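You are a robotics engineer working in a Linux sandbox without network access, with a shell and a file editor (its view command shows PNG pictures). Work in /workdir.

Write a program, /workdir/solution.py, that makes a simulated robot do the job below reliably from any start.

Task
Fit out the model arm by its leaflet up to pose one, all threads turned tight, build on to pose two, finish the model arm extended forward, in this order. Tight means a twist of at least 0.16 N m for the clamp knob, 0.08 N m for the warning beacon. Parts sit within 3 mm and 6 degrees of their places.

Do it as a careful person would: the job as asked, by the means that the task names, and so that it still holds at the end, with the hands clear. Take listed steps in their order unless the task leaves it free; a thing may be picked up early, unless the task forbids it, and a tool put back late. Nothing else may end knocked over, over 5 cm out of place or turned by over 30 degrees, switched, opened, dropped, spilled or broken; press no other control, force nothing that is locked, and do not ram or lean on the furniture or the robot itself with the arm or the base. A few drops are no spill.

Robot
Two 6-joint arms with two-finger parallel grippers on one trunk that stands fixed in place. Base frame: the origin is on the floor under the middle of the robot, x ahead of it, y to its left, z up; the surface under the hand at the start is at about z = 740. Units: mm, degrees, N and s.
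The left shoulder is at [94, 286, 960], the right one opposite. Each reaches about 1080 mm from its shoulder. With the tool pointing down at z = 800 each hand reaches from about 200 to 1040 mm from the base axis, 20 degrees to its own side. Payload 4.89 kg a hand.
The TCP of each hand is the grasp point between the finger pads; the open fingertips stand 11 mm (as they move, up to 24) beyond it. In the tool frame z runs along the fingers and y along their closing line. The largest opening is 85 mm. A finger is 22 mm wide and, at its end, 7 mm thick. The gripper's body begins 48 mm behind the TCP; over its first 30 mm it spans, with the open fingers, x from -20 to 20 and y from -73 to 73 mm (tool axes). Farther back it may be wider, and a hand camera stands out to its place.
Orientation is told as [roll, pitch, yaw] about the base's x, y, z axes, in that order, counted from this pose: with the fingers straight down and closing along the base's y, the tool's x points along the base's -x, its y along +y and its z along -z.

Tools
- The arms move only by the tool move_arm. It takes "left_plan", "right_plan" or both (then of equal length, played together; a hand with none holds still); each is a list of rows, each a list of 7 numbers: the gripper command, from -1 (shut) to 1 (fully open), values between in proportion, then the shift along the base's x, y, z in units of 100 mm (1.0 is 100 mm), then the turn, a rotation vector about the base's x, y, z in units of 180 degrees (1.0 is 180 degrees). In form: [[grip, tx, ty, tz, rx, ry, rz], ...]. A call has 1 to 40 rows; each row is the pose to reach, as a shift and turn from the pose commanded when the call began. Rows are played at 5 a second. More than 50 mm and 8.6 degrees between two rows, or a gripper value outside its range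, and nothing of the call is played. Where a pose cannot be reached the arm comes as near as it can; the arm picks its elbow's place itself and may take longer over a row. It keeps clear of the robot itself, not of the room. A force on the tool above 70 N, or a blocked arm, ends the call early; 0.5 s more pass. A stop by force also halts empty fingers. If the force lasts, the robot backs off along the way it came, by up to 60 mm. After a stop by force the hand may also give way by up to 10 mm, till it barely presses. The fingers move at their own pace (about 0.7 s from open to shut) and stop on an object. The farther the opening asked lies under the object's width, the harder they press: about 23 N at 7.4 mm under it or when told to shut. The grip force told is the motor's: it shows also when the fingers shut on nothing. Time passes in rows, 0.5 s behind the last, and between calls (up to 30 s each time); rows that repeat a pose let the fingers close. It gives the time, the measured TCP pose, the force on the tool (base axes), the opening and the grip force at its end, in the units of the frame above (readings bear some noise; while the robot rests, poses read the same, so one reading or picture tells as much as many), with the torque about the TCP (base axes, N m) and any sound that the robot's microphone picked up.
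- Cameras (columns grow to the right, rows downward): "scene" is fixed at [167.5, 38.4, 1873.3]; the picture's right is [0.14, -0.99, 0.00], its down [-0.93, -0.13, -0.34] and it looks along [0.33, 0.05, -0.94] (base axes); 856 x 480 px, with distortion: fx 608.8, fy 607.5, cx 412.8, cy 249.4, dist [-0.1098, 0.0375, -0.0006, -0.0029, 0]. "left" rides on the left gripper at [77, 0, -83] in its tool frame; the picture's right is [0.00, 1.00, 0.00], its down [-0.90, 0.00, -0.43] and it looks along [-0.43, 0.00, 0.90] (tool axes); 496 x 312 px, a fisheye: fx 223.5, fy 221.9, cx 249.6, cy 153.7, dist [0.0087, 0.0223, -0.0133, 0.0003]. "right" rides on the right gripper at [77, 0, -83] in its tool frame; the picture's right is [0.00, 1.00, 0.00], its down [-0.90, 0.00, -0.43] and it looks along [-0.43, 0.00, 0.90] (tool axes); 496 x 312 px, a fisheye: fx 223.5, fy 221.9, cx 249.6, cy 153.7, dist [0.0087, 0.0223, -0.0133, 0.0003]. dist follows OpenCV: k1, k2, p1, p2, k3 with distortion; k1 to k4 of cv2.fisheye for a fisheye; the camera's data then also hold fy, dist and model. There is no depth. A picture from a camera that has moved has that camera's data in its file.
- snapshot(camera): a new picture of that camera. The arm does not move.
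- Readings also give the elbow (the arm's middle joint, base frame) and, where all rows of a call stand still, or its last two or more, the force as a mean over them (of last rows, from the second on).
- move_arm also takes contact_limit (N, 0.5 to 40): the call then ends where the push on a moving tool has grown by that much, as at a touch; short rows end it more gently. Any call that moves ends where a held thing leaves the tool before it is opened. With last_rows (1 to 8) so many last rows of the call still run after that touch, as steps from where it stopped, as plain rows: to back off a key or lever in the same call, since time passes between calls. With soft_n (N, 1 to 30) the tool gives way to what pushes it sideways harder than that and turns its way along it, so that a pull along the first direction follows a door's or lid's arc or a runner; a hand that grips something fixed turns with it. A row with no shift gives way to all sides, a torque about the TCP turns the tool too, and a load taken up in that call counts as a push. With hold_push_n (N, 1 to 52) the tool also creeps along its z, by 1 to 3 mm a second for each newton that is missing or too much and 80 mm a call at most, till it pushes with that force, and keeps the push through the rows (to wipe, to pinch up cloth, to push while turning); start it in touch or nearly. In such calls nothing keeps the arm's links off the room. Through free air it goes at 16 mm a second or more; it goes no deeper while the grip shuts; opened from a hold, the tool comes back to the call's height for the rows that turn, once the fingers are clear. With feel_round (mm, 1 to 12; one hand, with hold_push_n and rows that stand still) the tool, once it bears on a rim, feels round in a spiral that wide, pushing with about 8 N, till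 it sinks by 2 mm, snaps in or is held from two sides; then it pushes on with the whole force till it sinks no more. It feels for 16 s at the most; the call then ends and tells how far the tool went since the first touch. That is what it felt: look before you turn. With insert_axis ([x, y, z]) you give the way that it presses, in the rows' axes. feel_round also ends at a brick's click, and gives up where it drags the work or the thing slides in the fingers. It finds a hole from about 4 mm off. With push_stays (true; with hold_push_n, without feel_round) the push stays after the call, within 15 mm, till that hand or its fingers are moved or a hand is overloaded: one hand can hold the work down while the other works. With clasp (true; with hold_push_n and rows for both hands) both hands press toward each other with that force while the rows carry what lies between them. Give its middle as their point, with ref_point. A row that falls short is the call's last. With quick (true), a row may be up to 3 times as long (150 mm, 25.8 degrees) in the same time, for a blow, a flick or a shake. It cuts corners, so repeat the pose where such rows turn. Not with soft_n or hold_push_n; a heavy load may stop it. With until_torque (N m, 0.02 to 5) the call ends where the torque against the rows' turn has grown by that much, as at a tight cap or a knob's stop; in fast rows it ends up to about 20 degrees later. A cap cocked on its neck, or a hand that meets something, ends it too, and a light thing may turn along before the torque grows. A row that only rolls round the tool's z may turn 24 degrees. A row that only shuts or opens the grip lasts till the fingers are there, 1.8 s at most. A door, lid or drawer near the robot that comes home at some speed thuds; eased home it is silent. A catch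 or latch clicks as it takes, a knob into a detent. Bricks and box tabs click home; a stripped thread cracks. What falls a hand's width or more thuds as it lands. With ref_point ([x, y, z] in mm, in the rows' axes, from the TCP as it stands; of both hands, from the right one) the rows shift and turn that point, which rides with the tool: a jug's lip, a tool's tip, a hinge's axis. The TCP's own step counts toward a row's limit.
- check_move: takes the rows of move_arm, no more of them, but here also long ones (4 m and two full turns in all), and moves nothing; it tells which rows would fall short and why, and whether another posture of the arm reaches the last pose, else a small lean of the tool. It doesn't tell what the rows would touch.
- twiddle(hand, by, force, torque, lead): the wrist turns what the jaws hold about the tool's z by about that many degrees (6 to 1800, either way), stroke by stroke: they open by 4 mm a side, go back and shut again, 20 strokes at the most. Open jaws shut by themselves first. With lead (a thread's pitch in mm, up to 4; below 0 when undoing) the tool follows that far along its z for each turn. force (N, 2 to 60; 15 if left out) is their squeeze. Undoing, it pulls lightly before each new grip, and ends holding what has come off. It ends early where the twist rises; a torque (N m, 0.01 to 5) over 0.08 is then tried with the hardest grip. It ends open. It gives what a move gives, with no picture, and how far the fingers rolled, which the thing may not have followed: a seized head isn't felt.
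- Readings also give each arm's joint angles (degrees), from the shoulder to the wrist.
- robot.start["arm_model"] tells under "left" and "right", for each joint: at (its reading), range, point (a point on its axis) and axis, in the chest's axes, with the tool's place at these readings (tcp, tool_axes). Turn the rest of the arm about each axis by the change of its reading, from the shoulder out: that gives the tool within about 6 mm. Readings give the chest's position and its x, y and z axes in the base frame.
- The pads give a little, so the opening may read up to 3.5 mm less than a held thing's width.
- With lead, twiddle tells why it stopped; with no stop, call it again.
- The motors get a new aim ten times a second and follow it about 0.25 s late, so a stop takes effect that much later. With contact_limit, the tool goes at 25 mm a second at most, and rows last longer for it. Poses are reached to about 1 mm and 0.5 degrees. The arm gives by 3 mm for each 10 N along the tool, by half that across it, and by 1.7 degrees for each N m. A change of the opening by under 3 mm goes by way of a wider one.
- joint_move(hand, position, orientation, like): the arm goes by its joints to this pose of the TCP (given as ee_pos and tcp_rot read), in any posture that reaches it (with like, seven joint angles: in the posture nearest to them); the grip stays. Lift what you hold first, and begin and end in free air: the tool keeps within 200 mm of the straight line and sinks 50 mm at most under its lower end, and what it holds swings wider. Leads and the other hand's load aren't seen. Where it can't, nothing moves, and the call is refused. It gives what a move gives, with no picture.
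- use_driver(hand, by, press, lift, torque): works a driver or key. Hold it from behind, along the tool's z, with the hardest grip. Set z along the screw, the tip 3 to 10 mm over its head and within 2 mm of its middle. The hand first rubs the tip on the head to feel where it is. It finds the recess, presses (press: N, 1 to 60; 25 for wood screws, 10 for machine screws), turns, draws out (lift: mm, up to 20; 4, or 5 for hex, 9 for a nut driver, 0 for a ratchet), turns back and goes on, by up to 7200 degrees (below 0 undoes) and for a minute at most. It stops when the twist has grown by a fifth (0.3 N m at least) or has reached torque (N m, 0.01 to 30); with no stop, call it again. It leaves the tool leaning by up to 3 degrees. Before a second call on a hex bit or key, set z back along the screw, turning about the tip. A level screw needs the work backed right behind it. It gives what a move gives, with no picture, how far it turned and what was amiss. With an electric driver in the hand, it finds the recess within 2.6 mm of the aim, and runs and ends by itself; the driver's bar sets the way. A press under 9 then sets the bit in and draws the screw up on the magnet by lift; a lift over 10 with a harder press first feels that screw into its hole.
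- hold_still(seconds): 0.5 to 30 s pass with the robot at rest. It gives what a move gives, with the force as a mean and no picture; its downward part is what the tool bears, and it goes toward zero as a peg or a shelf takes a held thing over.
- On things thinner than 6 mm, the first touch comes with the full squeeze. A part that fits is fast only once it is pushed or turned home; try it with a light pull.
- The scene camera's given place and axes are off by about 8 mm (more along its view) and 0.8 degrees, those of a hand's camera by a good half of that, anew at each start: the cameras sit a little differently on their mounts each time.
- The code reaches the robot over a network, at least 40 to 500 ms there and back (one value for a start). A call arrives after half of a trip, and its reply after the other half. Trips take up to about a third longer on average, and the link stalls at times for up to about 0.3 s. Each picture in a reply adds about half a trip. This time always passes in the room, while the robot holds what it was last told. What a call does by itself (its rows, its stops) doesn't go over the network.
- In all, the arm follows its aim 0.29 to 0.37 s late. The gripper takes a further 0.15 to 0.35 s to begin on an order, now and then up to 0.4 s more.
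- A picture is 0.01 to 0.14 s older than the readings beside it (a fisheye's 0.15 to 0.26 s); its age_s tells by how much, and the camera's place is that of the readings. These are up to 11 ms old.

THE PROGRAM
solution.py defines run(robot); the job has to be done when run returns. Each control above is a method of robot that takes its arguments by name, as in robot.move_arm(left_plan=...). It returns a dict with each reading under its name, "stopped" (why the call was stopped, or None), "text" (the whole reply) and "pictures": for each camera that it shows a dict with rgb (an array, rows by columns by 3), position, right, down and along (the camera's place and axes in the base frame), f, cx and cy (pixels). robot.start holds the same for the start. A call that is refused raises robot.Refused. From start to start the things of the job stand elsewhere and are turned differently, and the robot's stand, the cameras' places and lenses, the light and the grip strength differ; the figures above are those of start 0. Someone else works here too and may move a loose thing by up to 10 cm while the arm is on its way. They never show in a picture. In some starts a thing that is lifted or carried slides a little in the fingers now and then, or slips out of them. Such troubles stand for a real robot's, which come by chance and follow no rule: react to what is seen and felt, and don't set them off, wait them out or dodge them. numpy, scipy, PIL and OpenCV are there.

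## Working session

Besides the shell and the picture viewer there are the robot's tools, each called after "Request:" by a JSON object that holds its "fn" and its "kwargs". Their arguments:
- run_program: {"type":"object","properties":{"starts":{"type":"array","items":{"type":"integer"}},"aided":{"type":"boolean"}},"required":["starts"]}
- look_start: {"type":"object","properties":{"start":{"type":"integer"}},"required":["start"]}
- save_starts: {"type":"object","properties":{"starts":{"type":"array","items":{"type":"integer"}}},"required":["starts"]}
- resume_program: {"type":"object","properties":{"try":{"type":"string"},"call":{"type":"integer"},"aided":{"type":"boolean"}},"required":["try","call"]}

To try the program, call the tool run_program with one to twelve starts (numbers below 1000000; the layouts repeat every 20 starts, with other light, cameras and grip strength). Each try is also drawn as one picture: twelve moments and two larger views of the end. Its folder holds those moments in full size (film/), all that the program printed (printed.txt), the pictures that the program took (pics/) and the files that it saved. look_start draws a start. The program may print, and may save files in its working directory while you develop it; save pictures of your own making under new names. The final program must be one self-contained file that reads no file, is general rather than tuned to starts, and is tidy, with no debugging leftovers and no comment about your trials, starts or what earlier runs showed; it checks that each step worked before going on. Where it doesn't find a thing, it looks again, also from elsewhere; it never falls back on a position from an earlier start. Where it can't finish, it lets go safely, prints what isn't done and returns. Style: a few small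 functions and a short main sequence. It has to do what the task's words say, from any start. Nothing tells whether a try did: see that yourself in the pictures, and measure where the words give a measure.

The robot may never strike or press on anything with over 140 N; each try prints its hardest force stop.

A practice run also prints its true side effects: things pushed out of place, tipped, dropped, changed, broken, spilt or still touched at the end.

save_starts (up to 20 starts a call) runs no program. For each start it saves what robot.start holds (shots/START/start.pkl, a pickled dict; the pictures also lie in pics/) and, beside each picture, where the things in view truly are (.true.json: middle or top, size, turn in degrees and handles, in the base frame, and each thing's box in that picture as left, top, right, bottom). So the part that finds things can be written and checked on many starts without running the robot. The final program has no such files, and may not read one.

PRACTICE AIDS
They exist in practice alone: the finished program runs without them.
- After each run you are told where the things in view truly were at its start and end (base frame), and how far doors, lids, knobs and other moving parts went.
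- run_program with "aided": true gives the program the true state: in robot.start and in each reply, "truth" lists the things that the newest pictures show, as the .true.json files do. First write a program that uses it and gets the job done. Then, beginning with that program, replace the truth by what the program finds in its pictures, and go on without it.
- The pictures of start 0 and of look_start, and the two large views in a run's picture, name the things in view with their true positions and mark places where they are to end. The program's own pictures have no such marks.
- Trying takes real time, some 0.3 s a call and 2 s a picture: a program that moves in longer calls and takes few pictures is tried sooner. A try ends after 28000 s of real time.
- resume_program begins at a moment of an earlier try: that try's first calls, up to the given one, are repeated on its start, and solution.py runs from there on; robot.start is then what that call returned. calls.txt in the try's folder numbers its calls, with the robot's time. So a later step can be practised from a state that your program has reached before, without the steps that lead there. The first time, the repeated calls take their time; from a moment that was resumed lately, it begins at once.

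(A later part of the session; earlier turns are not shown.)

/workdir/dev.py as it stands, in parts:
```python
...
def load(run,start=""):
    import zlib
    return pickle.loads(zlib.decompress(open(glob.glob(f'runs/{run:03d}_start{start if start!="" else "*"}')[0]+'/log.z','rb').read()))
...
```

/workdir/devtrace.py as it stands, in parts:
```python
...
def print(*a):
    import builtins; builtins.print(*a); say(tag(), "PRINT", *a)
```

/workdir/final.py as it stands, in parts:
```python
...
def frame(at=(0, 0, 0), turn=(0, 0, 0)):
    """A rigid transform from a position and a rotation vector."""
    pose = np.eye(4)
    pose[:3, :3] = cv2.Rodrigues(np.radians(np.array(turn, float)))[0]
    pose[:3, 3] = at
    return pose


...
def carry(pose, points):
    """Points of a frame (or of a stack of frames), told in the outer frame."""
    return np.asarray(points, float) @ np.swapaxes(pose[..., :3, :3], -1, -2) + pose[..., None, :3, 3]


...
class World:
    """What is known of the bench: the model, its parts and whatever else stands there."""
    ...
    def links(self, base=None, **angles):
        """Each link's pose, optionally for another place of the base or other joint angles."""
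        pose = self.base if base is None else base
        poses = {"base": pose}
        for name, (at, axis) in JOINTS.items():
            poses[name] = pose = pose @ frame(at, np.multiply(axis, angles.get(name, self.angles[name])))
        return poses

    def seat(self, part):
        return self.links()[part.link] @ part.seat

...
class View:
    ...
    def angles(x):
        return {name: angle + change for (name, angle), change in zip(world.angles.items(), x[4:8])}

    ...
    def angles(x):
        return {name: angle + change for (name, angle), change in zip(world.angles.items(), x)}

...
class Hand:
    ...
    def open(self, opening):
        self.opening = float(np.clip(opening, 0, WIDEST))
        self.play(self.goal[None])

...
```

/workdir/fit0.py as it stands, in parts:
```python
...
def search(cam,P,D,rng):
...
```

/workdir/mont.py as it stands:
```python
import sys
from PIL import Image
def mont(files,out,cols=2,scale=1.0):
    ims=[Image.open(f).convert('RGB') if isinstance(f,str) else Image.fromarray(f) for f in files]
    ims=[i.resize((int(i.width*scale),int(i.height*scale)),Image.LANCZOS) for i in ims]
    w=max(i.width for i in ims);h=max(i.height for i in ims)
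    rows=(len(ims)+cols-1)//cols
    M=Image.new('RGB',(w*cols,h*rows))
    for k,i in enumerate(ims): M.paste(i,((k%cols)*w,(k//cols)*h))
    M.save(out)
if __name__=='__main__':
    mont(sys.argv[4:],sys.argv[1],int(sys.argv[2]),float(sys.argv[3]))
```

```bash
cd /workdir && cat dev.py devlog.py devtrace.py devdrop.py last.sh ev.py ed.py
```

```text
from final import *
import pickle, json, glob, time
from mont import mont
np.set_printoptions(precision=2,suppress=True,linewidth=170)
def truth_pose(part,t):
    R=spin(t['yaw'])@frame(turn=(t['tilt'],0,0))
    mid=(part.corners.min(0)+part.corners.max(0))/2
    return frame(t['centre'])@R@frame(-mid)
def truth_world(things,w=None):
    w=w or World(740.0); knobs=['rear clamp knob','front clamp knob']
    for t in things:
        n=t['name']
        if n=='clamp knob': n=knobs.pop(0)
        if n in w.parts: w.parts[n].pose=truth_pose(w.parts[n],t)
        if n in('model arm shoulder','model arm turret'): w.base=frame((*t['pivot'][:2],740))
    return w
def start_truth(s):
    T={}
    for c in ('left','right','scene'):
        for t in json.load(open(f'shots/{s}/pics/000_{c}.true.json'))['things']: T[t['name'],tuple(t['centre'])]=t
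    return list(T.values())
PAL=np.array([(60,0,60),(120,170,130),(0,0,0),(230,230,230),(255,0,0),(255,140,0),(255,255,0),(0,200,0),(0,0,255),(160,0,255)],np.uint8)
def load(run,start=""):
    import zlib
    return pickle.loads(zlib.decompress(open(glob.glob(f'runs/{run:03d}_start{start if start!="" else "*"}')[0]+'/log.z','rb').read()))
def flip(im): return np.ascontiguousarray(im[::-1,::-1]).astype(np.uint8)
def views_from(L):
    st=L[0][2]; cams={h:Camera(st['pictures'][h]) for h in('left','right')}; last=st; V=[]
    for i,(n,k,o) in enumerate(L[1:]):
        if n=='snapshot':
            if k['camera']!='scene':
                v=View(o['pictures'][k['camera']],cams[k['camera']],min(85,last[k['camera']+'_finger_gap'])); v.side=k['camera']; v.call=i+1; v.truth=o.get('truth'); v.last=last; V.append(v)
        elif 'left_ee_pos' in o: last=o
    return V,cams
def overlay(v,bodies,sc=3,box=None,others=()):
    im=cv2.resize(v.rgb.astype(np.uint8),None,fx=sc,fy=sc,interpolation=cv2.INTER_CUBIC)
    for (pose,_),(P,_) in zip(bodies,outlines(v,bodies,others)):
        for u,w in (v.project(carry(pose,P))+.5)*sc-.5: cv2.circle(im,(int(round(u)),int(round(w))),1,(255,0,255),-1)
    if box is not None:
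        c=v.project(np.array(box[0],float)); x,y=np.clip(((c-box[1])*sc).astype(int),0,None); im=im[y:y+2*box[1]*sc,x:x+2*box[1]*sc]
    return flip(im)
class FakeRobot:
    def __init__(s,start): s.start=start
def rpy_of(T): return Rotation.from_matrix(T[:3,:3]*[-1,1,-1]).as_euler('xyz',degrees=True).round()
ORDER=["rear clamp knob","front clamp knob","red motor","stop button","warning beacon",("waist",0),"yellow motor","white encoder",("shoulder",60),"green motor","orange encoder",("elbow",60),"blue motor",("wrist",-30),"force sensor","model hand"]
def setup(run,start):
    """views with the run's own calibration"""
    import re
    L=load(run,start); V,cams=views_from(L); w=World(740.0)
    line=[l for l in open(f'runs/{run:03d}_start{start}/out.txt') if ' calibrate ' in l][-1]
    A=[np.array(re.split(r'[ ,]+',m.strip()),float) for m in re.findall(r'\[([-0-9., ]+)\]',line)]
    w.base=frame(A[0]); w.angles=dict(zip(w.angles,A[1])); cams['left'].mount=A[2]; cams['right'].mount=A[3]; cams['right'].shift=A[4]
    for v in V[:8]: v.colours
    return L,{v.call:v for v in V},cams,w
def tpose(v,w,name):
    p=w.parts[name]; t=[t for t in v.truth if t['name'] in name][0]; return truth_pose(p,t)
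def save(ims,name,cols=3):
    from PIL import Image
    h=max(i.shape[0] for i in ims); wd=max(i.shape[1] for i in ims); rows=-(-len(ims)//cols); M=np.zeros((rows*h,cols*wd,3),np.uint8)
    for k,i in enumerate(ims): M[k//cols*h:k//cols*h+i.shape[0],k%cols*wd:k%cols*wd+i.shape[1]]=i
    Image.fromarray(M).save('v/'+name+'.png')
def states(run,start):
    import zlib
    return pickle.loads(zlib.decompress(open(f'runs/{run:03d}_start{start}/states.z','rb').read()))
class Run:
    """replay: world and views in the state of a call"""
    def __init__(s,run,start):
        s.L=load(run,start); V,s.cams=views_from(s.L); s.V={v.call:v for v in V}; s.S=states(run,start)
    def at(s,k):
        n,name,st=s.S[k]; w=World(740.0); w.base=st['base'].copy(); w.angles=dict(st['angles'])
        ap=[x[2]['apart'] for x in s.S[:k+1] if 'apart' in x[2]]
        w.apart=ap[-1].astype(np.float32)
        for nm,d in st['parts'].items():
            for a,b in d.items(): setattr(w.parts[nm],a,copy.deepcopy(b))
        for h,d in st['hands'].items():
            for a,b in d['cam'].items(): setattr(s.cams[h],a,b)
        return w,st
    def idx(s,name): return [k for k,x in enumerate(s.S) if x[1]==name]
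    def view_after(s,n): return s.V[min(c for c in s.V if c>n)]
    def views_before(s,n,k=1): return [s.V[c] for c in sorted(c for c in s.V if c<=n)[-k:]]
def hands_at(R,k,call=None):
    w,s=R.at(k); n=call or R.S[k][0]; H=[]
    last=[o for _,_,o in R.L[:n+1] if 'left_ee_pos' in o][-1]
    for side in('left','right'):
        h=Hand(FakeRobot(R.L[0][2]),side,w); d=s['hands'][side]; h.camera=R.cams[side]; h.reading=last
        for a in d:
            if a not in('cam','held'): setattr(h,a,d[a])
        h.held=w.parts[d['held']] if d['held'] else None; H.append(h)
    return w,H,H[s['cur']=='right']
def case(d):
    """world, part and views of a saved drop"""
    st=d['st']; w=World(740.0); w.base=st['base'].copy(); w.angles=dict(st['angles']); w.apart=d['apart'].astype(np.float32)
    for nm,x in st['parts'].items():
        for a,b in x.items(): setattr(w.parts[nm],a,copy.deepcopy(b))
    V=[]
    for x in d['V']:
        cam=_CAMS.get((d['run'],d['s'],x['side'])) or _CAMS.setdefault((d['run'],d['s'],x['side']),Camera(d['pics'][x['side']]))
        for a,b in st['hands'][x['side']]['cam'].items(): setattr(cam,a,b)
        v=View(d['pics'][x['side']],cam,x['gap']); v.rgb=x['rgb'].astype(np.float32); v.told=x['told']; v.truth=x['truth']; V.append(v)
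    return w,w.parts[d['name']],V
_CAMS={}
def crop(v,c,bodies=(),r=40,sc=3,text=''):
    im=overlay(v,list(bodies),sc=sc,box=(c,r))
    im=np.ascontiguousarray(im).copy() if im.size else np.zeros((2*r*sc,2*r*sc,3),np.uint8)
    if text: cv2.putText(im,text,(3,13),0,0.45,(0,0,0),3); cv2.putText(im,text,(3,13),0,0.45,(255,255,255),1)
    return im
def true_angles(v):
    d={t["name"].split()[-1]:t["now"] for t in v.truth if "now" in t and "model" in t["name"]}
    return dict(waist=d.get("turret",np.nan)-30,**{j:d.get(j,np.nan) for j in("shoulder","elbow","wrist")})


# ======== development wrapper
import pickle, time, traceback
np.set_printoptions(precision=2, suppress=True, linewidth=170)
OUT = open("out.txt", "w")
LOG = []
STATES = []
def say(*a): OUT.write(" ".join(map(str, a)) + "\n"); OUT.flush()
class Logger:
    def __init__(s, robot):
        s.r = robot; s.start = robot.start; s.Refused = robot.Refused; s.n = 0; s.time = robot.start.get("time_s", 0); s.truth = robot.start.get("truth")
        LOG.append(("start", {}, robot.start))
    def __getattr__(s, name):
        f = getattr(s.r, name)
        def g(**k):
            s.n += 1
            o = f(**k); LOG.append((name, k, o)); s.time = o.get("time_s", s.time); s.truth = o.get("truth", s.truth)
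            return o
        return g
def dump():
    import zlib
    open("log.z", "wb").write(zlib.compress(pickle.dumps(LOG), 1))
    open("states.z", "wb").write(zlib.compress(pickle.dumps(STATES), 1))

# ---- tracing
import functools as _ft, os
RB = [None]
BENCH = [None]
SEAT = [None]
def _short(o, h):
    extra = " ".join(l for l in o["text"].split("\n") if not l.startswith(("left_", "right_", "chest", "time_s", "left joints", "right joints")))
    return f"F {np.array(o[h+'_wrist_force'])} gap {o[h+'_finger_gap']} " + extra.split("; the commanded")[0]
def tag(): return f"{RB[0].n:4d} {RB[0].time:4.0f}"
def true_of(name, near=None):
    c = [t for t in (RB[0].truth or []) if t["name"] in name]
    if near is not None: c.sort(key=lambda t: np.linalg.norm(t["centre"] - near))
    return c[0] if c else None
def versus(part, pose):
    c = carry(pose, [part.centre])[0]; t = true_of(part.name, c)
    return "" if t is None else f"err {(c - t['centre']).round(1)} y{t['yaw']:.0f} t{t['tilt']}"
def slid(p, g, v):
    c = carry(v.tool @ g, [p.centre])[0]; t = true_of(p.name, c)
    if t is None: return ""
    d = (t["centre"] - c) @ v.tool[:3, :3]; dt = t["tilt"] - np.degrees(np.arccos(np.clip((v.tool @ g)[2, 2], -1, 1)))
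    return f"SLID {d.round(1)} {dt:.0f}" if np.hypot(d[0], d[2]) > 2.6 or abs(dt) > 2.5 else ""
def trace(name, after, owner=None):
    f = getattr(owner, name) if owner else globals()[name]
    def g(*a, **k):
        r = f(*a, **k)
        try: s = after(r, *a, **k)
        except Exception as e: s = "trace failed " + repr(e)
        if s is not None: say(tag(), name, s)
        return r
    setattr(owner, name, g) if owner else globals().__setitem__(name, g)
def rpy_of(T): return Rotation.from_matrix(T[:3,:3]*[-1,1,-1]).as_euler('xyz',degrees=True).round()
def true_angles():
    d = {t["name"].split()[-1]: t["now"] for t in (RB[0].truth or []) if "now" in t and "model" in t["name"]}
    return np.array([d.get("turret", np.nan) - 30] + [d.get(j, np.nan) for j in ("shoulder", "elbow", "wrist")])
def _call(r, h, tool, **k):
    o = h.reading
    if r or "heard" in o["text"] or "reach" in o["text"] or tool == "twiddle" or k.get("contact_limit") in (4.5, 6.5, 8, 13, 22) and h.held:
        ht = ""
        if h.held is not None and SEAT[0] is not None: ht = "rel " + str((np.linalg.inv(SEAT[0]) @ h.pose @ h.grip)[:3, 3].round(1))
        return f"{h.side[0]} {k.get('contact_limit', '' if tool == 'move_arm' else tool)} {ht} {_short(o, h.side)}"
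def _seat(r, w, p, v):
    SEAT[0] = r
    return f"{len(v)} d {(np.linalg.inv(w.seat(p)) @ r)[:3,3].round(1)} {angle_between(w.seat(p), r):.1f}"
def state():
    b = BENCH[0]; w = b.world
    return copy.deepcopy(dict(base=w.base, angles=w.angles, apart=w.apart.astype(np.float16), cur=b.hand.side, parts={n: {k: v for k, v in vars(p).items() if k in ("pose", "fitted", "dropped", "perched", "not_at", "misses")} for n, p in w.parts.items()},
        hands={h.side: dict(cam={k: getattr(h.camera, k) for k in ("mount", "shift", "white")}, held=h.held and h.held.name, **{k: getattr(h, k) for k in ("bias", "opening", "grip", "goal", "aim", "allowance")}) for h in b.hands}))
def mark(name, owner=None):
    f = getattr(owner, name) if owner else globals()[name]
    def g(*a, **k):
        s = state()
        if STATES: s.pop("apart")
        STATES.append((RB[0].n, name, s)); return f(*a, **k)
    setattr(owner, name, g) if owner else globals().__setitem__(name, g)
trace("call", _call, Hand)
trace("calibrate", lambda r, w, v, *a, **k: None if len(v) < 10 else f"{r:.2f} {w.base[:3,3]} {np.array(list(w.angles.values()))} {[c.mount for c in dict.fromkeys(x.camera for x in v)]} {v[7].camera.shift}")
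trace("spot_parts", lambda r, w, v: " ".join(f"{p.name[:3]}:" + ("None" if p.pose is None else "%d,%d,t%d" % (*p.pose[:2,3].round(), np.degrees(np.arccos(np.clip(p.pose[2,2],-1,1))))) for p in w.loose()))
trace("take", lambda r, h, p, g, *v: f"== {p.name} {h.side} {rpy_of(h.pose)} gap {h.gap}")
trace("choose_hold", lambda r, H, j, a: f"== {j} {a} " + ("None" if r is None else f"{r[0].side} {r[1][:3,2]} {r[1][:3,3]}"))
trace("measure_loose", lambda r, w, p, v: f"{r} yaw {np.degrees(np.arctan2(p.pose[1,1],p.pose[0,1])):.0f} {versus(p, p.pose)}")
trace("measure_held", lambda r, p, g, v, *a: f"{rpy_of(v.tool)} d {(carry(r,[p.centre])-carry(g,[p.centre]))[0].round(1)} {turn_between(g, r)[1]:.1f} {versus(p, v.tool@r)} {slid(p, g, v)}")
trace("measure_joints", lambda r, w, v, *a: f"{r:.2f} {np.array(list(w.angles.values())).round(1)} true {true_angles()}")
trace("measure_seat", _seat)
trace("measure_seated", lambda r, w, p, v: f"{p.name} {r if r is None else round(r,2)} {versus(p, w.seat(p))}")
for _n in ("fit_part", "turn_joint", "take", "sight_seat", "check_held", "measure_seated", "measure_joints", "measure_loose", "search_loose", "spot_parts", "free_hand"): mark(_n) if _n != "spot_parts" else None
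_init = Bench.__init__
def _bench_init(s, robot):
    _init(s, robot); BENCH[0] = s
Bench.__init__ = _bench_init
_run = run
def run(robot):
    RB[0] = Logger(robot)
    try: _run(RB[0])
    except Exception: say(tag(), traceback.format_exc()[-900:]); print("CRASH", traceback.format_exc()[-120:])
    finally: say(tag(), "end cpu", time.process_time()); dump()
def print(*a):
    import builtins; builtins.print(*a); say(tag(), "PRINT", *a)

# ---- rehearsal of drops (development only)
import random
RNG = random.Random()
DROPPED = set()
P_DROP = 0.55
_go = Hand.go
def _go_drop(h, path, **k):
    p = h.held
    if p is not None and h.holding and p.name not in DROPPED and len(path) > 4:
        DROPPED.add(p.name)
        if RNG.random() < P_DROP:
            i = RNG.randrange(0, len(path) - 2)
            if i: h.follow(path[:i])
            say(tag(), "DROP", p.name, "at", carry(h.pose @ h.grip, [p.centre])[0].round())
            h.opening = min(h.gap + 25, 85)
            h.follow(path[i:i + 2]); h.open(0)
            raise Trouble("rehearsed drop")
    return _go(h, path, **k)
Hand.go = _go_drop
_search = search_loose
def search_loose(world, part, views, rests=()):
    t = true_of(part.name, part.place)
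    if rests and t is not None:
        before = part.pose
        _search(world, part, views, rests); own = np.degrees(np.arccos(np.clip(part.pose[2, 2], -1, 1)))
        say(tag(), "REST", part.name, "own %.0f true %s" % (own, t["tilt"]), t["centre"], t["yaw"])
        if abs(own - t["tilt"]) < 12: return
        part.pose = before
        off = [abs(np.degrees(np.arccos(np.clip(r[2, 2], -1, 1))) - t["tilt"]) for r in rests]
        rests = [r for r, o in zip(rests, off) if o < min(off) + 1]
    _search(world, part, views, rests)
NEEDS = {"yellow motor": ["white encoder"], "green motor": ["orange encoder"], "force sensor": ["model hand"]}
def _run(robot):
    RNG.seed(str(robot.start["left_ee_pos"]) + str(robot.start["right_wrist_force"]) + "a")
    bench = Bench(robot); bench.survey(); skipped = []
    for count in range(len(STEPS)):
        if STEPS[count] in skipped: continue
        try: work_through(bench, [s for s in STEPS[:count + 1] if s not in skipped], 8)
        except Trouble as e:
            skipped += [STEPS[count]] + NEEDS.get(STEPS[count], []); say(tag(), "SKIP", STEPS[count])
    withdraw(bench)
    import builtins; builtins.print("skipped", skipped)
def print(*a): say(tag(), "PRINT", *a)
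# usage: sh last.sh RUN START
cat runs/0$1_start$2/out.txt | sed 's/; the commanded pose.*//; s/the force on the tool changed by as much as was asked/HIT/; s/stops so far: [0-9]*, the hardest at [0-9]* N//; s/stopped in row \([0-9]*\) ([a-z]* hand): /r\1 /; s/  */ /g; s/\[ /[/g; s/ \]/]/g; s/ call / /; s/measure_//; s/stopped: the twist at the wrist rose to the torque asked for/TIGHT/; s/; trying again//; s/fingers rolled/rolled/; s/\.\([] ]\)/\1/g'
import sys,re
run=sys.argv[1]
for s in sys.argv[2:]:
    print('== start',s); out=[]
    for l in open(f'runs/0{run}_start{s}/out.txt'):
        m=re.match(r'\s*(\d+)\s+(\d+) (\w+) (.*)',l)
        if not m: 
            out.append(l.strip()[:100]); continue
        n,t,k,r=m.groups()
        if k=='DROP': out.append(f'\n{n} DROP '+r.split(' at ')[0]+' z'+re.findall(r'\d+',r)[-1])
        elif k=='REST': out.append('R'+'/'.join(re.findall(r'own (\d+) true (\d+)',r)[0]))
        elif k=='SKIP': out.append('SKIP '+r+'\n')
        elif k=='PRINT':
            if 'rehearsed' in r: continue
            for a,b in (('nowhere','NOWHERE'),('not where','notwhere'),('between','notbetween'),('no grip','nogrip'),('not go on','nogo'),('click','noclick'),('not home','nothome'),('no clear','noway'),('left the tool','slip'),('slipped','slip'),('no place','noplace')):
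                if a in r: out.append(f'{b}@{n}'); break
            else: out.append(n+' '+r[:90])
        elif k=='take': out.append('t:'+r.split()[1][:3])
        elif k=='measure_seated' and 'None' not in r: out.append('OK'+re.search(r' (-?[\d.]+)',r).group(1))
    print(' '.join(out))
import sys
def sub(f, a, b, n=1):
    p='src/'+f+'.py'; s=open(p).read()
    if s.count(a)<1 or (n==1 and s.count(a)!=1): print('!! PROBLEM',f,s.count(a),a[:70]); return
    open(p,'w').write(s.replace(a,b))
def between(f, a, z, b):
    """replace from a up to (not including) z; z=None: to the end"""
    p='src/'+f+'.py'; s=open(p).read()
    if s.count(a)!=1: print('!! PROBLEM',f,s.count(a),a[:70]); return
    i=s.index(a); j=len(s) if z is None else s.index(z,i+1)
    open(p,'w').write(s[:i]+b+s[j:])
```

```bash
cd /workdir && cat mkjoints.py mkseats.py mkdrops.py; ls -la *.pkl; cat t.py | head -40; ls runs | tail -30
```

```text
from dev import *
D=[]
for d in sorted(glob.glob('runs/01[89]_start*')+glob.glob('runs/02*_start*')):
    run=int(d[5:8]); s=int(d.split('start')[1])
    R=Run(run,s); cnt={}
    for k in R.idx('measure_joints'):
        w,st=R.at(k); n=R.S[k][0]; V=R.views_before(n,2)
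        key=(tuple(p.fitted for p in w.parts.values()),tuple(round(a/30) for a in w.angles.values()))
        if key in cnt or R.S[k-1][1] not in('turn_joint','check_held'): continue
        cnt[key]=1
        D.append(pickle.loads(pickle.dumps(dict(run=run,s=s,n=n,name='force sensor',st=st,apart=np.full((1,1),1000.),after=R.S[k-1][1],V=[dict(rgb=v.rgb.astype(np.uint8),told=v.told,gap=v.gap,side=v.side,truth=v.truth) for v in V],pics={h:dict(R.L[0][2]['pictures'][h]) for h in('left','right')}))))
pickle.dump([d for d in D if d['after']=='turn_joint' or d['st']['angles']['elbow']>40],open('joints.pkl','wb')); print(len(D))
from dev import *
import re,sys
D=[]
for d in sorted(glob.glob('runs/01[789]_start*')+glob.glob('runs/02*_start*')):
    run=int(d[5:8]); s=int(d.split('start')[1])
    if run<18: continue
    R=Run(run,s); cnt={}
    for k in R.idx('check_held'):
        w,st=R.at(k); h=st['hands'][st['cur']]; name=h['held']; n=R.S[k][0]
        if R.S[k-1][1]!='sight_seat' or w.parts[name].link not in('wrist',): continue
        cnt[name]=cnt.get(name,0)+1
        if cnt[name]>2: continue
        V=[R.V[c] for c in sorted(R.V) if R.S[k-1][0]<c<=n+2]
        V0=R.views_before(R.S[k-1][0],8)
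        D.append(pickle.loads(pickle.dumps(dict(run=run,s=s,n=n,name=name,st=st,apart=np.full((1,1),1000.),grip=h['grip'],V=[dict(rgb=v.rgb.astype(np.uint8),told=v.told,gap=v.gap,side=v.side,truth=v.truth) for v in V],pics={h:dict(R.L[0][2]['pictures'][h]) for h in('left','right')}))))
pickle.dump(D,open('seats.pkl','wb')); print(len(D))
from dev import *
import re,sys
run=int(sys.argv[1]); D=[]
for d in sorted(glob.glob(f'runs/{run:03d}_start*')):
    s=int(d.split('start')[1]); R=Run(run,s); seen=set()
    rest=[(int(l.split()[0]),re.search(r'REST (.*) own',l).group(1)) for l in open(d+'/out.txt') if ' REST ' in l]
    for n,name in rest:
        k=[k for k in R.idx('search_loose') if R.S[k][0]==n][0]
        w,st=R.at(k); p=w.parts[name]; V=R.views_before(n,2)
        T=[t for v in V[::-1] for t in v.truth if t['name'] in name]
        T.sort(key=lambda t:np.linalg.norm(t['centre']-p.place)); t=T[0]
        key=(name,tuple(np.round(np.array(t['centre'])/3)),t['tilt'])
        if key in seen: continue
        seen.add(key)
        for v in V: v.last=None
        D.append(pickle.loads(pickle.dumps(dict(run=run,s=s,n=n,name=name,t=t,st=st,apart=w.apart.astype(np.float16),V=[dict(rgb=v.rgb.astype(np.uint8),told=v.told,gap=v.gap,side=v.side,truth=v.truth) for v in V],pics={h:{k:x for k,x in R.L[0][2]['pictures'][h].items()} for h in('left','right')}))))
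pickle.dump(D,open(f'drops{run}.pkl','wb')); print(len(D))
-rw-r--r-- 1 agent agent      1943 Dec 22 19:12 basepar.pkl
-rw-r--r-- 1 agent agent      2138 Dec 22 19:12 basepar2.pkl
-rw-r--r-- 1 agent agent 285962724 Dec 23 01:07 drops19.pkl
-rw-r--r-- 1 agent agent 225965682 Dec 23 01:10 joints.pkl
-rw-r--r-- 1 agent agent       293 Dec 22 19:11 off0.pkl
-rw-r--r-- 1 agent agent  81694704 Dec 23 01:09 seats.pkl
from dev import *
D=pickle.load(open('joints.pkl','rb'))
ims=[]
for key in((19,10,1225),(18,1,535),(19,15,1110)):
    d=[d for d in D if (d['run'],d['s'],d['n'])==key][0]
    w,p,V=case(d); ta={k:x for v in V for k,x in true_angles(v).items() if x==x}; print(len(V),np.array(list(w.angles.values())),ta)
    w.angles.update(ta)
    for v in V:
        ims.append(crop(v,w.links()['wrist'][:3,3]+(15,-20,0),w.model(),r=48,sc=5,text=f"{key}"))
save(ims[::2]+ims[1::2],'a',3)
017_start0
017_start1
017_start2
017_start4
017_start5
017_start6
018_start0
018_start1
018_start10
018_start11
018_start12
018_start13
018_start14
018_start3
018_start5
018_start7
018_start8
018_start9
019_start1
019_start10
019_start14
019_start15
019_start16
019_start17
019_start18
019_start19
019_start3
019_start5
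019_start7
019_start9
```

```bash
cd /workdir && grep -h "measure_joints" runs/018_start*/out.txt | awk '{$1="";$2="";print}' | sed 's/measure_joints//; s/  */ /g' | awk 'NR%6==0' | head -50
```

```text
 0.90 [-0.5 0. 0.1 -0.1] true [-0.6 0. -0. 0. ]
 0.90 [-0.8 60.7 56.9 0.8] true [-0.8 60.6 57.1 0.2]
 0.83 [-30.3 -0.5 -0. 0.5] true [-30. 0. 0. -0.]
 0.88 [-0.2 -0.3 0.4 0.5] true [ 0. -0.2 -0. -0. ]
 0.89 [ -0.4 61.8 58.4 -35.9] true [ -0.3 61.9 58.8 -32.7]
 0.82 [-29.8 0.1 -0.1 0.3] true [-30. 0. 0. -0.]
 0.87 [ 0. 58.6 -0. -0.8] true [ 0. 58.7 0. 0. ]
 0.88 [ -0.3 59.6 57.8 -31.7] true [ -0.3 59.7 57.8 -31.4]
 0.82 [-30. -0.4 -0.1 -0.1] true [-30. 0. 0. -0.]
 0.88 [-0. 59. -0.1 -0.3] true [ 0. 58.9 0.2 0.2]
 0.80 [-29.8 -0.6 0. 0.2] true [-30. 0. 0. -0.]
 0.85 [ 0.1 -0.1 0.2 0.2] true [ 0. -0.1 -0. -0. ]
 0.88 [-0. 60.5 58.3 -0. ] true [ 0. 60.4 58.5 0.3]
 0.81 [-30.2 -1.7 -0. -0.1] true [-30. 0. 0. -0.]
 0.86 [-30.5 2.3 -0.1 0.2] true [-30. 0. 0. -0.]
 0.88 [-0.1 -0.1 0.6 -0.1] true [ 0. -0. -0. -0.]
 0.88 [-0. 59.2 58.1 -0. ] true [ 0. 59.1 58.3 0.3]
 0.84 [-29.9 -0.6 -0. 0.5] true [-30. 0. 0. -0.]
 0.90 [ 0.1 59.1 -0.2 -0.6] true [ 0. 58.9 0.1 0.1]
 0.86 [ 0.1 59.8 58.5 -31.8] true [ 0. 59.7 58.7 -31.9]
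```

```bash
cd /workdir && cat > t2.py <<'E'
import glob,re,sys
for d in sorted(glob.glob('runs/0%s_start*'%sys.argv[1])):
    cur=None; out=[]
    for l in open(d+'/out.txt'):
        m=re.search(r'take == (.*?) (left|right)',l)
        if m: cur=m.group(1)
        if cur in('force sensor','model hand'):
            if 'measure_seat ' in l: out.append('\n   '+cur[:3]+' '+re.sub(r'\s+',' ',l.split('measure_seat')[1].strip()))
            m=re.search(r'call . 4.5 rel \[(.*?)\]',l)
            if m: out.append('%.1f'%float(m.group(1).split()[2]))
            if 'snap' in l: out.append('SNAP')
            if 'PRINT' in l: out.append('P:'+l.split()[-2]+l.split()[-1])
            m=re.search(r'measure_joints .*?\[(.*?)\] true \[(.*?)\]',l)
            if m: out.append('w%s/%s'%(m.group(1).split()[-1],m.group(2).split()[-1]))
    print(d[5:],' '.join(out)[:900])
E
python3 t2.py 18
```

```text
018_start0 w-0.2/0. P:itwas. 
   for 2 d [ 0.4 -0.4 -0.5] 0.6 2.6 SNAP w-33.9/-31.9 
   mod 2 d [ 0.5 -1.4 0.1] 2.7 2.9 SNAP w-32.1/-31.6
018_start1 w-0.5/0. 
   for 2 d [ 1.6 -1.8 0.4] 3.3 8.4 6.6 8.2 8.0 8.0 7.9 7.8 7.8 7.5 7.8 7.8 7.7 7.6 7.6 7.7 7.4 7.2 7.4 P:goon. 
   for 2 d [ 2.5 -1. -0.8] 5.0 7.7 8.0 7.4 7.6 7.5 7.3 7.3 7.1 7.2 7.3 6.8 7.0 6.8 6.8 6.7 6.4 6.3 6.0 P:goon. 
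   for 2 d [ 2.5 -4. -1.9] 5.0 7.7 7.5 7.2 7.3 7.1 6.7 6.8 6.4 6.5 6.3 6.0 5.8 5.8 5.7 5.7 5.2 P:clickhome. 
   for 2 d [ 0.4 -2.9 1.7] 1.5 2.8 P:clickhome. 
   for 2 d [ 0. -2.8 0.4] 0.3 3.3 P:clickhome. 
   for 2 d [ 0.3 -2.4 1.7] 1.8 3.4 P:clickhome. 
   for 2 d [ 0.3 -2.1 1.8] 1.7 3.4 P:clickhome. 
   for 2 d [-0. -1.4 1.1] 1.9 3.3 P:clickhome. 
   for 2 d [ 0.1 -2.3 0.5] 0.7 3.7 P:clickhome. 
   for 2 d [ 0.2 -3.1 1.3] 1.6 4.6 P:clickhome. 
   for 2 d [ 0. -2.4 1.7] 1.7 3.8 P:clickhome. 
   for 2 d [ 0.1 -2.9 0. ] 1.7 2.9 P:clickhome. P:'modelhand']
018_start10 
018_start11 w-0.8/0. 
   for 2 d [-0.4 0.4 -0.1] 1.1 1.7 SNAP w-31.7/-31.4 
   mod 2 d [-0.3 -0.2 0.1] 0.5 2.3 SNAP w-32.2/-32.2
018_start12 
   for 2 d [ 0.6 -0.8 -0.3] 1.3 6.5 3.5 SNAP w-32.8/-31.8 
   mod 2 d [ 0.5 -0.6 0.5] 0.9 6.6 4.1 SNAP w-32.5/-32.2
018_start13 
   for 2 d [-0.2 -0.5 -0.6] 0.4 7.9 3.4 SNAP w-34.7/-33.8 
   mod 2 d [-0.1 -0.6 0. ] 1.5 3.8 SNAP w-33.6/-33.5
018_start14 
018_start3 
018_start5 
018_start7 P:measuredone. w-34.9/-33.3 P:thefingers. P:thefingers. P:thefingers. P:thefingers. P:thefingers. P:thefingers. P:thefingers. P:thefingers. P:thefingers. P:thefingers. P:thefingers. P:'modelhand']
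018_start8 w-1.6/0. 
   for 2 d [-0.2 -0.2 -0.5] 0.6 4.2 SNAP w-32.9/-32.3 
   mod 2 d [ 0.1 -0.1 0.6] 1.9 4.5 SNAP w-31.8/-31.9
018_start9 
```

```bash
cd /workdir && python3 t2.py 19 | cut -c1-330; sh last.sh 18 1 | tail -n 75 | cut -c1-150 | head -60
```

```text
019_start1 w-0.3/0. 
   for 2 d [ 0.4 -0. 0.1] 0.3 3.7 SNAP w-34.9/-33.9 P:rehearseddrop. w-34.8/-33.9 
   mod 2 d [ 1.4 1. -0.2] 0.8 9.0 8.6 8.8 8.9 8.6 8.6 8.4 8.2 P:goon. w-34.7/-33.5 
   mod 2 d [1.4 1.4 0.1] 0.6 8.5 8.4 8.5 8.1 8.4 8.4 8.1 8.3 7.8 7.7 P:goon. w-34.4/-33. 
   mod 2 d [ 1.4 1.3 -0.1] 0.3 8.6 8.8 8.3 8.2 8.4 8.2 8.2 7.9 P:goon. w-33.9/-32.6 
   mod 2 d [ 1.4 1.3 -0.2] 0.2 8.7 8.5 8.5 8.5 8.5 8.4 8.4 8.4 8.0 8.4 P:goon. w-33.5/-32.3 
   mod 2 d [ 1.5 1. -0.3] 0.6 8.8 8.7 8.7 8.5 8.5 8.3 8.1 7.8 P:goon. w-33./-31.9 
   mod 2 d [ 1.4 1.4 -0.1] 0.5 8.5 8.5 8.6 8.6 8.5 8.5 8.5 7.9 7.7 8.1 P:goon. w-32.5/-31.3 
   mod 2 d [ 1.4 1.7 -0.1] 0.4 8.5 8.5 8.2 8.2 8.3 8.4 8.0 8.1 P:goon. w-32.1/-30.7
019_start10 
   for 2 d [-0.2 -1.5 -0.1] 2.0 6.1 SNAP w-29.6/-29.1 P:rehearseddrop. w-30.3/-29.1 
   mod 2 d [ 1.1 0.8 -0.8] 0.5 9.2 9.3 9.1 8.9 9.0 8.8 8.8 8.7 P:goon. w-29.3/-28.6 
   mod 2 d [ 1.1 -0.1 -1.3] 0.3 7.8 9.0 8.9 9.0 8.7 8.9 8.9 8.5 8.7 8.7 P:goon. w-29.1/nan 
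   mod 2 d [ 0.3 -0.1 -1. ] 0.1 13.2 12.3 11.9 11.5 10.9 11.7 12.2 11.8 P:goon. w-28.9/-27.6 w-26.9/-27.5 
   mod 2 d [-0.4 1.7 -0.6] 1.6 11.1 10.6 11.3 12.1 12.1 11.7 10.9 8.5 8.3 8.3 P:goon. w-27.7/-26.7 
   mod 2 d [-0.2 0.6 -0.6] 0.4 10.2 12.4 11.0 11.4 11.9 11.8 9.0 8.7 P:goon. w-27.6/-26. 
   mod 2 d [-0.4 0.8 -0.6] 0.4 8.6 8.9 8.9 10.3 10.9 11.0 8.3 8.2 8.2 8.1 P:goon. w-27.7/-25.3
019_start14 P:rehearseddrop. w0.2/-0. w0.4/0. P:greenmotor. P:greenmotor. P:greenmotor. P:greenmotor. P:greenmotor. P:greenmotor. P:greenmotor. P:greenmotor. w0.6/0.1 
   for 2 d [ 0.2 -0.3 0.1] 0.3 3.9 SNAP w-33.3/-32.1 w-33.2/-32.1 P:nothome. 
   mod 2 d [ 0.2 -0.1 -0.3] 0.3 4.7 SNAP w-33.5/-32.7
019_start15 P:rehearseddrop. w1./-0. w-0.6/0. 
   for 2 d [-0.3 -0.7 -0.5] 0.3 3.3 SNAP w-34.4/-32.3 
   mod 2 d [ 0. -1.7 -0.3] 2.1 7.9 8.2 8.1 8.5 8.6 8.3 7.6 7.8 P:goon. w-33.7/-32.5 
   mod 2 d [-0.2 -1. -0.5] 1.0 6.7 8.1 8.8 8.7 8.8 8.6 8.6 8.6 5.7 SNAP w-34.3/-34.
019_start16 P:rehearseddrop. w0.3/-0.3 w-0.2/-0.3 
   for 2 d [ 0.1 0.2 -0.1] 0.9 2.6 SNAP w-32./-32. 
   mod 2 d [ 0.1 -0.6 -0.8] 1.3 2.8 SNAP w-32./-32.6
019_start17 
   for 2 d [ 1.4 -0.1 -0.3] 0.9 3.1 SNAP w-33.2/-32.6 
   mod 2 d [ 0. -0.5 0.3] 1.1 3.3 SNAP w-32.9/-32.5
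019_start18 P:rehearseddrop. w0.9/-0.1 w-0.6/-0. P:rehearseddrop. w-35.6/-33.7 P:forcesensor. P:forcesensor. P:forcesensor. P:forcesensor. P:forcesensor. P:forcesensor. P:forcesensor.
019_start19 
   for 2 d [ 0.7 0.7 -0.7] 1.8 4.4 SNAP w-32.4/-31.9 
   mod 2 d [ 0.2 -0.7 -0.2] 0.9 3.5 SNAP w-32.2/-32.1
019_start3 w-7.1/0. w7.1/8.6 w-1./0.4 P:rehearseddrop. w-32.7/-32.6 
   for 2 d [ 0.5 0.2 -0.1] 0.9 3.3 SNAP w-33.9/-33.3 
   mod 2 d [ 0.2 -0.9 -0.3] 1.1 3.3 SNAP w-34.7/-34.6
019_start5 P:rehearseddrop. w-0./-0. w-0.2/0. P:rehearseddrop. w-33.9/-32.
019_start7 P:rehearseddrop. w0.3/0.1 P:bluemotor. P:bluemotor. P:bluemotor. P:bluemotor. P:bluemotor. P:bluemotor. P:bluemotor. w-31.4/-32.5 
   for 2 d [-0.6 0.7 0.5] 0.9 6.8 SNAP w-32.9/-33.1 P:rehearseddrop. w-33.3/-33.1 
   mod 2 d [-0.8 0.4 0.5] 0.9 4.5 SNAP w-32.3/-32.7
019_start9 
   for 2 d [ 0.4 0.6 -0.2] 0.8 6.4 SNAP w-34.4/-33.6 
   mod 2 d [ 0.2 -1. -0.5] 1.5 3.5 SNAP w-34.2/-33.7
 868 1927 r 4.5 rel [0.1 -0.1 3.4] F [-0.2 -0.1 0.3] gap 36.0 
 869 1929 r 8 rel [-0.7 0.5 -2.2] F [-0.1 0.5 -0.3] gap 36.0 
 870 1931 r 13 rel [0.5 -1 -2.8] F [-0.5 -0.5 -0.8] gap 36.0 
 871 1933 r 22 rel [-0.8 0.6 -5.5] F [0.5 -0.1 -1.1] gap 36.0 
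 873 1938 r 8 rel [-0.8 0.6 0.1] F [-0.7 -0.3 -0.8] gap 36.0 
 874 1940 PRINT Trying again: the force sensor does not click home.
 878 1948 held [0 -40 -0] d [-0.1 0.4 -0.2] 0.4 err [-0.4 -0.2 0.8] y177 t0 
 880 1955 r 3 rel [-235.5 -66.5 -193.5] F [0.9 0.1 0.6] gap 36.0 r9 HIT
 885 1963 loose True yaw 179 err [-0.6 0.7 0.3] y177 t0
 890 1974 loose True yaw 179 err [-0.6 1 0.2] y177 t0
 892 1978 take == force sensor right [-0 -40 -2] gap 36.0
 899 1990 seat 2 d [-0 -1.4 1.1] 1.9
 903 1996 held [-0 43 -90] d [-0.1 0.3 0] -0.2 err [0.3 -0.6 0.2] y80 t83 
 905 2003 r 4.5 rel [-0.2 -0 3.3] F [0.9 -0.9 -0.4] gap 36.0 
 906 2005 r 8 rel [0.4 0.2 -1.6] F [0.2 -0.1 0.4] gap 36.0 
 907 2007 r 13 rel [0.6 0.3 -3.5] F [-0.1 0.7 0] gap 36.0 
 908 2008 r 22 rel [-0.2 -0.7 -5.2] F [0.2 -1 0.2] gap 36.0 
 910 2013 r 8 rel [-0.8 -0.6 0.1] F [-0.5 -1 -0.7] gap 36.0 
 911 2015 PRINT Trying again: the force sensor does not click home.
 915 2023 held [0 -40 -0] d [-0.2 0.5 -0.2] 0.5 err [-0.9 -0.3 0.6] y178 t0 
 917 2031 r 3 rel [-234.7 -66.4 -192.9] F [0.8 -0.2 -0.3] gap 36.0 r8 HIT
 922 2038 loose True yaw 178 err [-0.1 0.1 0.3] y178 t0
 927 2050 loose True yaw 178 err [-0.2 0.5 0.4] y178 t0
 929 2054 take == force sensor right [0 -40 -2] gap 36.1
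 936 2066 seat 2 d [0.1 -2.3 0.5] 0.7
 940 2071 held [-0 45 -90] d [0.2 0.4 0.1] -0.3 err [-0.3 -1.2 -0.5] y87 t85 
 942 2078 r 4.5 rel [0 -0.1 3.7] F [0 0.5 -1.1] gap 36.1 
 943 2080 r 8 rel [0.2 -0.3 -2.4] F [0 -0.2 -0.3] gap 36.1 
 944 2082 r 13 rel [0.2 -0.3 -2.3] F [-0.1 1.1 -0.9] gap 36.1 
 945 2084 r 22 rel [0.1 0.7 -6.3] F [-0.5 -0.9 0.7] gap 36.1 
 947 2089 r 8 rel [-0.2 0.4 -0.9] F [0.7 -0.3 0.3] gap 36.1 
 948 2090 PRINT Trying again: the force sensor does not click home.
 952 2099 held [0 -39 0] d [-0.1 0.4 -0.3] 0.5 err [-0.7 -0.1 0.8] y180 t0 
 954 2106 r 3 rel [-234.9 -74.1 -189.8] F [0.1 1 -0.1] gap 36.1 r9 HIT
 959 2114 loose True yaw -179 err [-0 0.2 0.2] y180 t0
 964 2125 loose True yaw -179 err [-0.1 0.4 0.1] y180 t0
 966 2130 take == force sensor right [0 -40 1] gap 35.9
 973 2141 seat 2 d [0.2 -3.1 1.3] 1.6
 977 2147 held [0 43 -90] d [0.2 0.3 0.1] -0.1 err [-0.5 -1.2 -0.1] y85 t83 
 979 2154 r 4.5 rel [-0.2 -0.1 4.6] F [-0.2 0.1 -0.7] gap 35.9 
 980 2156 r 8 rel [0.4 0.2 -3.3] F [0.6 -0.1 -0.5] gap 35.9 
 981 2158 r 13 rel [-0.6 0 -3.6] F [0.1 -0.4 -0.4] gap 35.9 
 982 2160 r 22 rel [-0.4 0.1 -3.8] F [-0.2 0.2 -0.2] gap 35.9 
 984 2165 r 8 rel [-0.1 0.6 1.9] F [-0.4 0.1 0.6] gap 35.9 
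 985 2166 PRINT Trying again: the force sensor does not click home.
 989 2174 held [-0 -40 0] d [-0.1 0.5 -0.2] 0.5 err [-0.6 -0.3 0.8] y179 t0 
 991 2182 r 3 rel [-235.6 -65.5 -193.1] F [0.8 1.2 0.9] gap 35.9 r7 HIT
 996 2189 loose True yaw -180 err [0.3 0.3 0.3] y179 t0
1001 2201 loose True yaw -180 err [0.2 0.4 0.4] y179 t0
1003 2205 take == force sensor right [0 -40 1] gap 35.9
1010 2217 seat 2 d [0 -2.4 1.7] 1.7
1014 2223 held [0 43 -90] d [0.3 0.4 0.2] -0.2 err [0 -0.7 0.2] y76 t82 
1016 2229 r 4.5 rel [0.2 -0.7 3.8] F [0.3 0 -0.6] gap 35.9 
1017 2232 r 8 rel [0.1 0.1 -2.9] F [0.1 -0.1 0.3] gap 35.9 
1018 2233 r 13 rel [-0.1 0.2 -2.8] F [0.4 0.2 -0.2] gap 35.9 
1019 2235 r 22 rel [0 0.2 -5.1] F [0.1 0.7 -0.7] gap 35.9 
1021 2240 r 8 rel [0.6 -0.2 0.7] F [-0.5 0.7 -0.4] gap 35.9 
1022 2242 PRINT Trying again: the force sensor does not click home.
1026 2250 held [0 -39 0] d [-0.2 0.3 -0] 0.4 err [-0.9 -0.1 0.3] y178 t0 
1028 2257 r 3 rel [-235 -65.8 -193.8] F [0.9 -0.5 0.6] gap 35.9 r9 HIT
```

```bash
cd /workdir && sh last.sh 19 1 | grep -n "model hand" | head -8; sh last.sh 19 1 | awk '/take == model hand/{c++} c>=2 && c<=4' | cut -c1-140 | head -48
```

```text
229:1533 3359 take == model hand right [-0 45 -24] gap 42.0
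230:1535 3362 DROP model hand at [684 -174 814]
233:1543 3374 seated model hand None err [31.6 66.1 79.8] y-127 t90
235:1577 3465 REST model hand own 90 true 90 [750.0, -207.0, 753.0] -127.0
238:1584 3483 take == model hand right [-0 20 -37] gap 42.0
249:1615 3543 PRINT Trying again: the model hand does not go on.
253:1634 3582 REST model hand own 90 true 90 [572.0, 79.0, 753.0] -90.0
256:1641 3599 take == model hand right [-0 20 -0] gap 42.0
1584 3483 take == model hand right [-0 20 -37] gap 42.0
1594 3498 seat 2 d [1.4 1 -0.2] 0.8
1597 3502 held [0 16 -90] d [-0.9 0.5 -0.6] -0.2 err [0.2 -0.4 -1] y180 t86 
1599 3508 r 4.5 rel [0.7 -0.3 9] F [0.2 -1.3 -1.3] gap 42.0 r9 HIT
1601 3513 r 4.5 rel [0.8 -0.5 8.6] F [0.3 -1 -1.1] gap 42.0 r11 HIT
1603 3517 r 4.5 rel [0.6 -0.2 8.8] F [0.6 -1.2 0] gap 42.0 r9 HIT
1605 3522 r 4.5 rel [1.6 0.9 8.9] F [0.4 -0.7 -0.3] gap 42.0 r12 HIT
1607 3526 r 4.5 rel [-1 1.6 8.6] F [0.2 -1.4 -0.5] gap 42.0 r10 HIT
1609 3531 r 4.5 rel [-1 -0.1 8.6] F [0 -1.1 -1.2] gap 42.0 r12 HIT
1611 3536 r 4.5 rel [-0.3 -0.5 8.4] F [-1 -0.8 -0.6] gap 42.0 r12 HIT
1613 3540 r 4.5 rel [0.4 -0.4 8.2] F [0.2 -1.9 -0.4] gap 42.0 r11 HIT
1615 3543 PRINT Trying again: the model hand does not go on.
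1618 3549 held [0 20 -0] d [0.1 0.1 -0.1] -0.5 err [-0.2 0.4 -0.3] y-90 t90 
1620 3557 r 3 rel [-234.9 -65.7 -200.9] F [-0.3 0.4 0] gap 42.0 r9 HIT
1628 3570 joints 0.88 [-0.4 62.1 60.5 -34.7] true [-0.2 62.1 60.4 -33.5]
1634 3582 REST model hand own 90 true 90 [572.0, 79.0, 753.0] -90.0
1634 3582 loose True yaw 179 err [-0.3 0.1 -0.3] y-90 t90
1639 3595 loose True yaw 180 err [-0.1 0.1 -0.2] y-90 t90
1641 3599 take == model hand right [-0 20 -0] gap 42.0
1651 3616 seat 2 d [1.4 1.4 0.1] 0.6
1654 3620 held [-0 17 -90] d [-0.3 0.5 -0.2] 0.1 err [0.5 -1.1 0] y180 t87 
1656 3626 r 4.5 rel [0.6 0.7 8.5] F [0.3 -0.9 -0.4] gap 42.0 r10 HIT
1658 3631 r 4.5 rel [-0.3 -0.9 8.4] F [-0.5 -1.2 -1.1] gap 42.0 r11 HIT
1660 3635 r 4.5 rel [2.6 0.2 8.5] F [0.8 -1 -0.4] gap 42.0 r12 HIT
1662 3640 r 4.5 rel [1.7 1.3 8.1] F [0.6 -1.1 -1.2] gap 42.0 r11 HIT
1664 3645 r 4.5 rel [-0 2.3 8.4] F [-0.7 -0.8 -0.2] gap 42.0 r12 HIT
1666 3649 r 4.5 rel [-1.3 1.2 8.4] F [0.8 -1.4 -0.4] gap 42.0 r11 HIT
1668 3654 r 4.5 rel [-2.4 -0 8.1] F [-0.3 -0.3 -0.1] gap 42.0 r11 HIT
1670 3659 r 4.5 rel [-1.9 -1.8 8.3] F [-0.2 -1.3 -0.5] gap 42.0 r12 HIT
1672 3664 r 4.5 rel [-0.3 -2.8 7.8] F [0 -1.6 -0.3] gap 42.0 r12 HIT
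1674 3668 r 4.5 rel [1.7 -2.2 7.7] F [0.7 -2.1 0] gap 42.0 r13 HIT
1676 3672 PRINT Trying again: the model hand does not go on.
1679 3678 held [0 20 -0] d [0.2 0.1 -0.1] -0.6 err [-0.4 0.3 0.4] y-90 t90 
1681 3685 r 3 rel [-235.2 -67.7 -200.4] F [-0.5 -0.7 0.5] gap 42.0 r8 HIT
1689 3698 joints 0.89 [-0.2 62.6 61.4 -34.4] true [0 62.6 61.4 -33]
1695 3710 REST model hand own 90 true 90 [572.0, 80.0, 753.0] -90.0
1695 3710 loose True yaw 180 err [-0.6 0.1 -0.4] y-90 t90
1700 3723 loose True yaw 179 err [-0.5 0.2 -0.5] y-90 t90
1702 3728 take == model hand right [0 20 -0] gap 42.0
1712 3745 seat 2 d [1.4 1.3 -0.1] 0.3
1715 3748 held [-0 20 -90] d [-1 0.6 -0.8] -0.4 err [0.6 -0.2 0] y-180 t90 
1717 3754 r 4.5 rel [0.3 -0.5 8.6] F [0.6 -1.2 -1.6] gap 42.0 r9 HIT
1719 3759 r 4.5 rel [-0.8 -0.7 8.8] F [0.1 -0.9 -0.9] gap 42.0 r10 HIT
1721 3764 r 4.5 rel [1.3 -0.7 8.3] F [-0.5 -1.5 -0.9] gap 42.0 r14 HIT
1723 3769 r 4.5 rel [1.2 0.6 8.2] F [-0.1 -1.1 -0.9] gap 42.0 r12 HIT
1725 3773 r 4.5 rel [-0.7 0.4 8.4] F [0.5 -1.9 -1.2] gap 42.0 r10 HIT
1727 3778 r 4.5 rel [-1 -0.1 8.2] F [-0.7 -2.1 -1] gap 42.0 r11 HIT
1729 3783 r 4.5 rel [-0.3 -1.7 8.2] F [0.2 -0.2 -0.5] gap 42.0 r12 HIT
```

```bash
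cd /workdir && cat > t.py <<'E'
from dev import *
rows={}
for d in sorted(glob.glob('runs/01[6789]_start*')):
    run=int(d[5:8]); s=int(d.split('start')[1])
    try: L=load(run,s)
    except Exception as e: continue
    seen=set()
    for n,k,o in L:
        T=o.get('truth') or []
        a={t["name"].split()[-1]:t for t in T if "now" in t and "model" in t["name"]}
        if len(a)<4: continue
        w=World(740.0); w.base=frame((*a['turret']['pivot'][:2],740)); w.angles=dict(waist=a['turret']['now']-30,**{j:a[j]['now'] for j in('shoulder','elbow','wrist')})
        if w.angles['wrist']>-20: continue
        key=tuple(w.angles.values())
        if key in seen: continue
        seen.add(key)
        rows.setdefault('pivot',[]).append(np.array(a['wrist']['pivot'])-w.links()['wrist'][:3,3])
        rows.setdefault('epivot',[]).append(np.array(a['elbow']['pivot'])-w.links()['elbow'][:3,3])
        for t in T:
            if t['name'] in('force sensor','model hand','blue motor'):
                p=w.parts[t['name']]; e=t['centre']-carry(w.seat(p),[p.centre])[0]
                if np.linalg.norm(e)<3: rows.setdefault(t['name'],[]).append(e)
    if run==19 and s==1: print(a['wrist'])
for k,v in rows.items(): print(k,len(v),np.mean(v,0),np.std(v,0))
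E
python3 t.py
```

```text
Traceback (most recent call last):
  File "/workdir/t.py", line 23, in <module>
    if run==19 and s==1: print(a['wrist'])
                               ~^^^^^^^^^
KeyError: 'wrist'
```

```bash
cd /workdir && sed -i '/if run==19 and s==1/d' t.py && time python3 t.py
```

```text
pivot 101 [ 0.02  0.13 -0.  ] [0.23 0.33 0.3 ]
epivot 101 [ 0.    0.01 -0.04] [0.2  0.32 0.32]
blue motor 86 [-0.23  0.19 -0.  ] [0.32 0.33 0.29]
force sensor 56 [ 0.03 -0.1  -0.03] [0.27 0.3  0.25]
model hand 18 [-0.02 -0.26 -0.15] [0.3  0.32 0.3 ]
real	2m40.679s
user	2m23.121s
sys	0m3.663s
```

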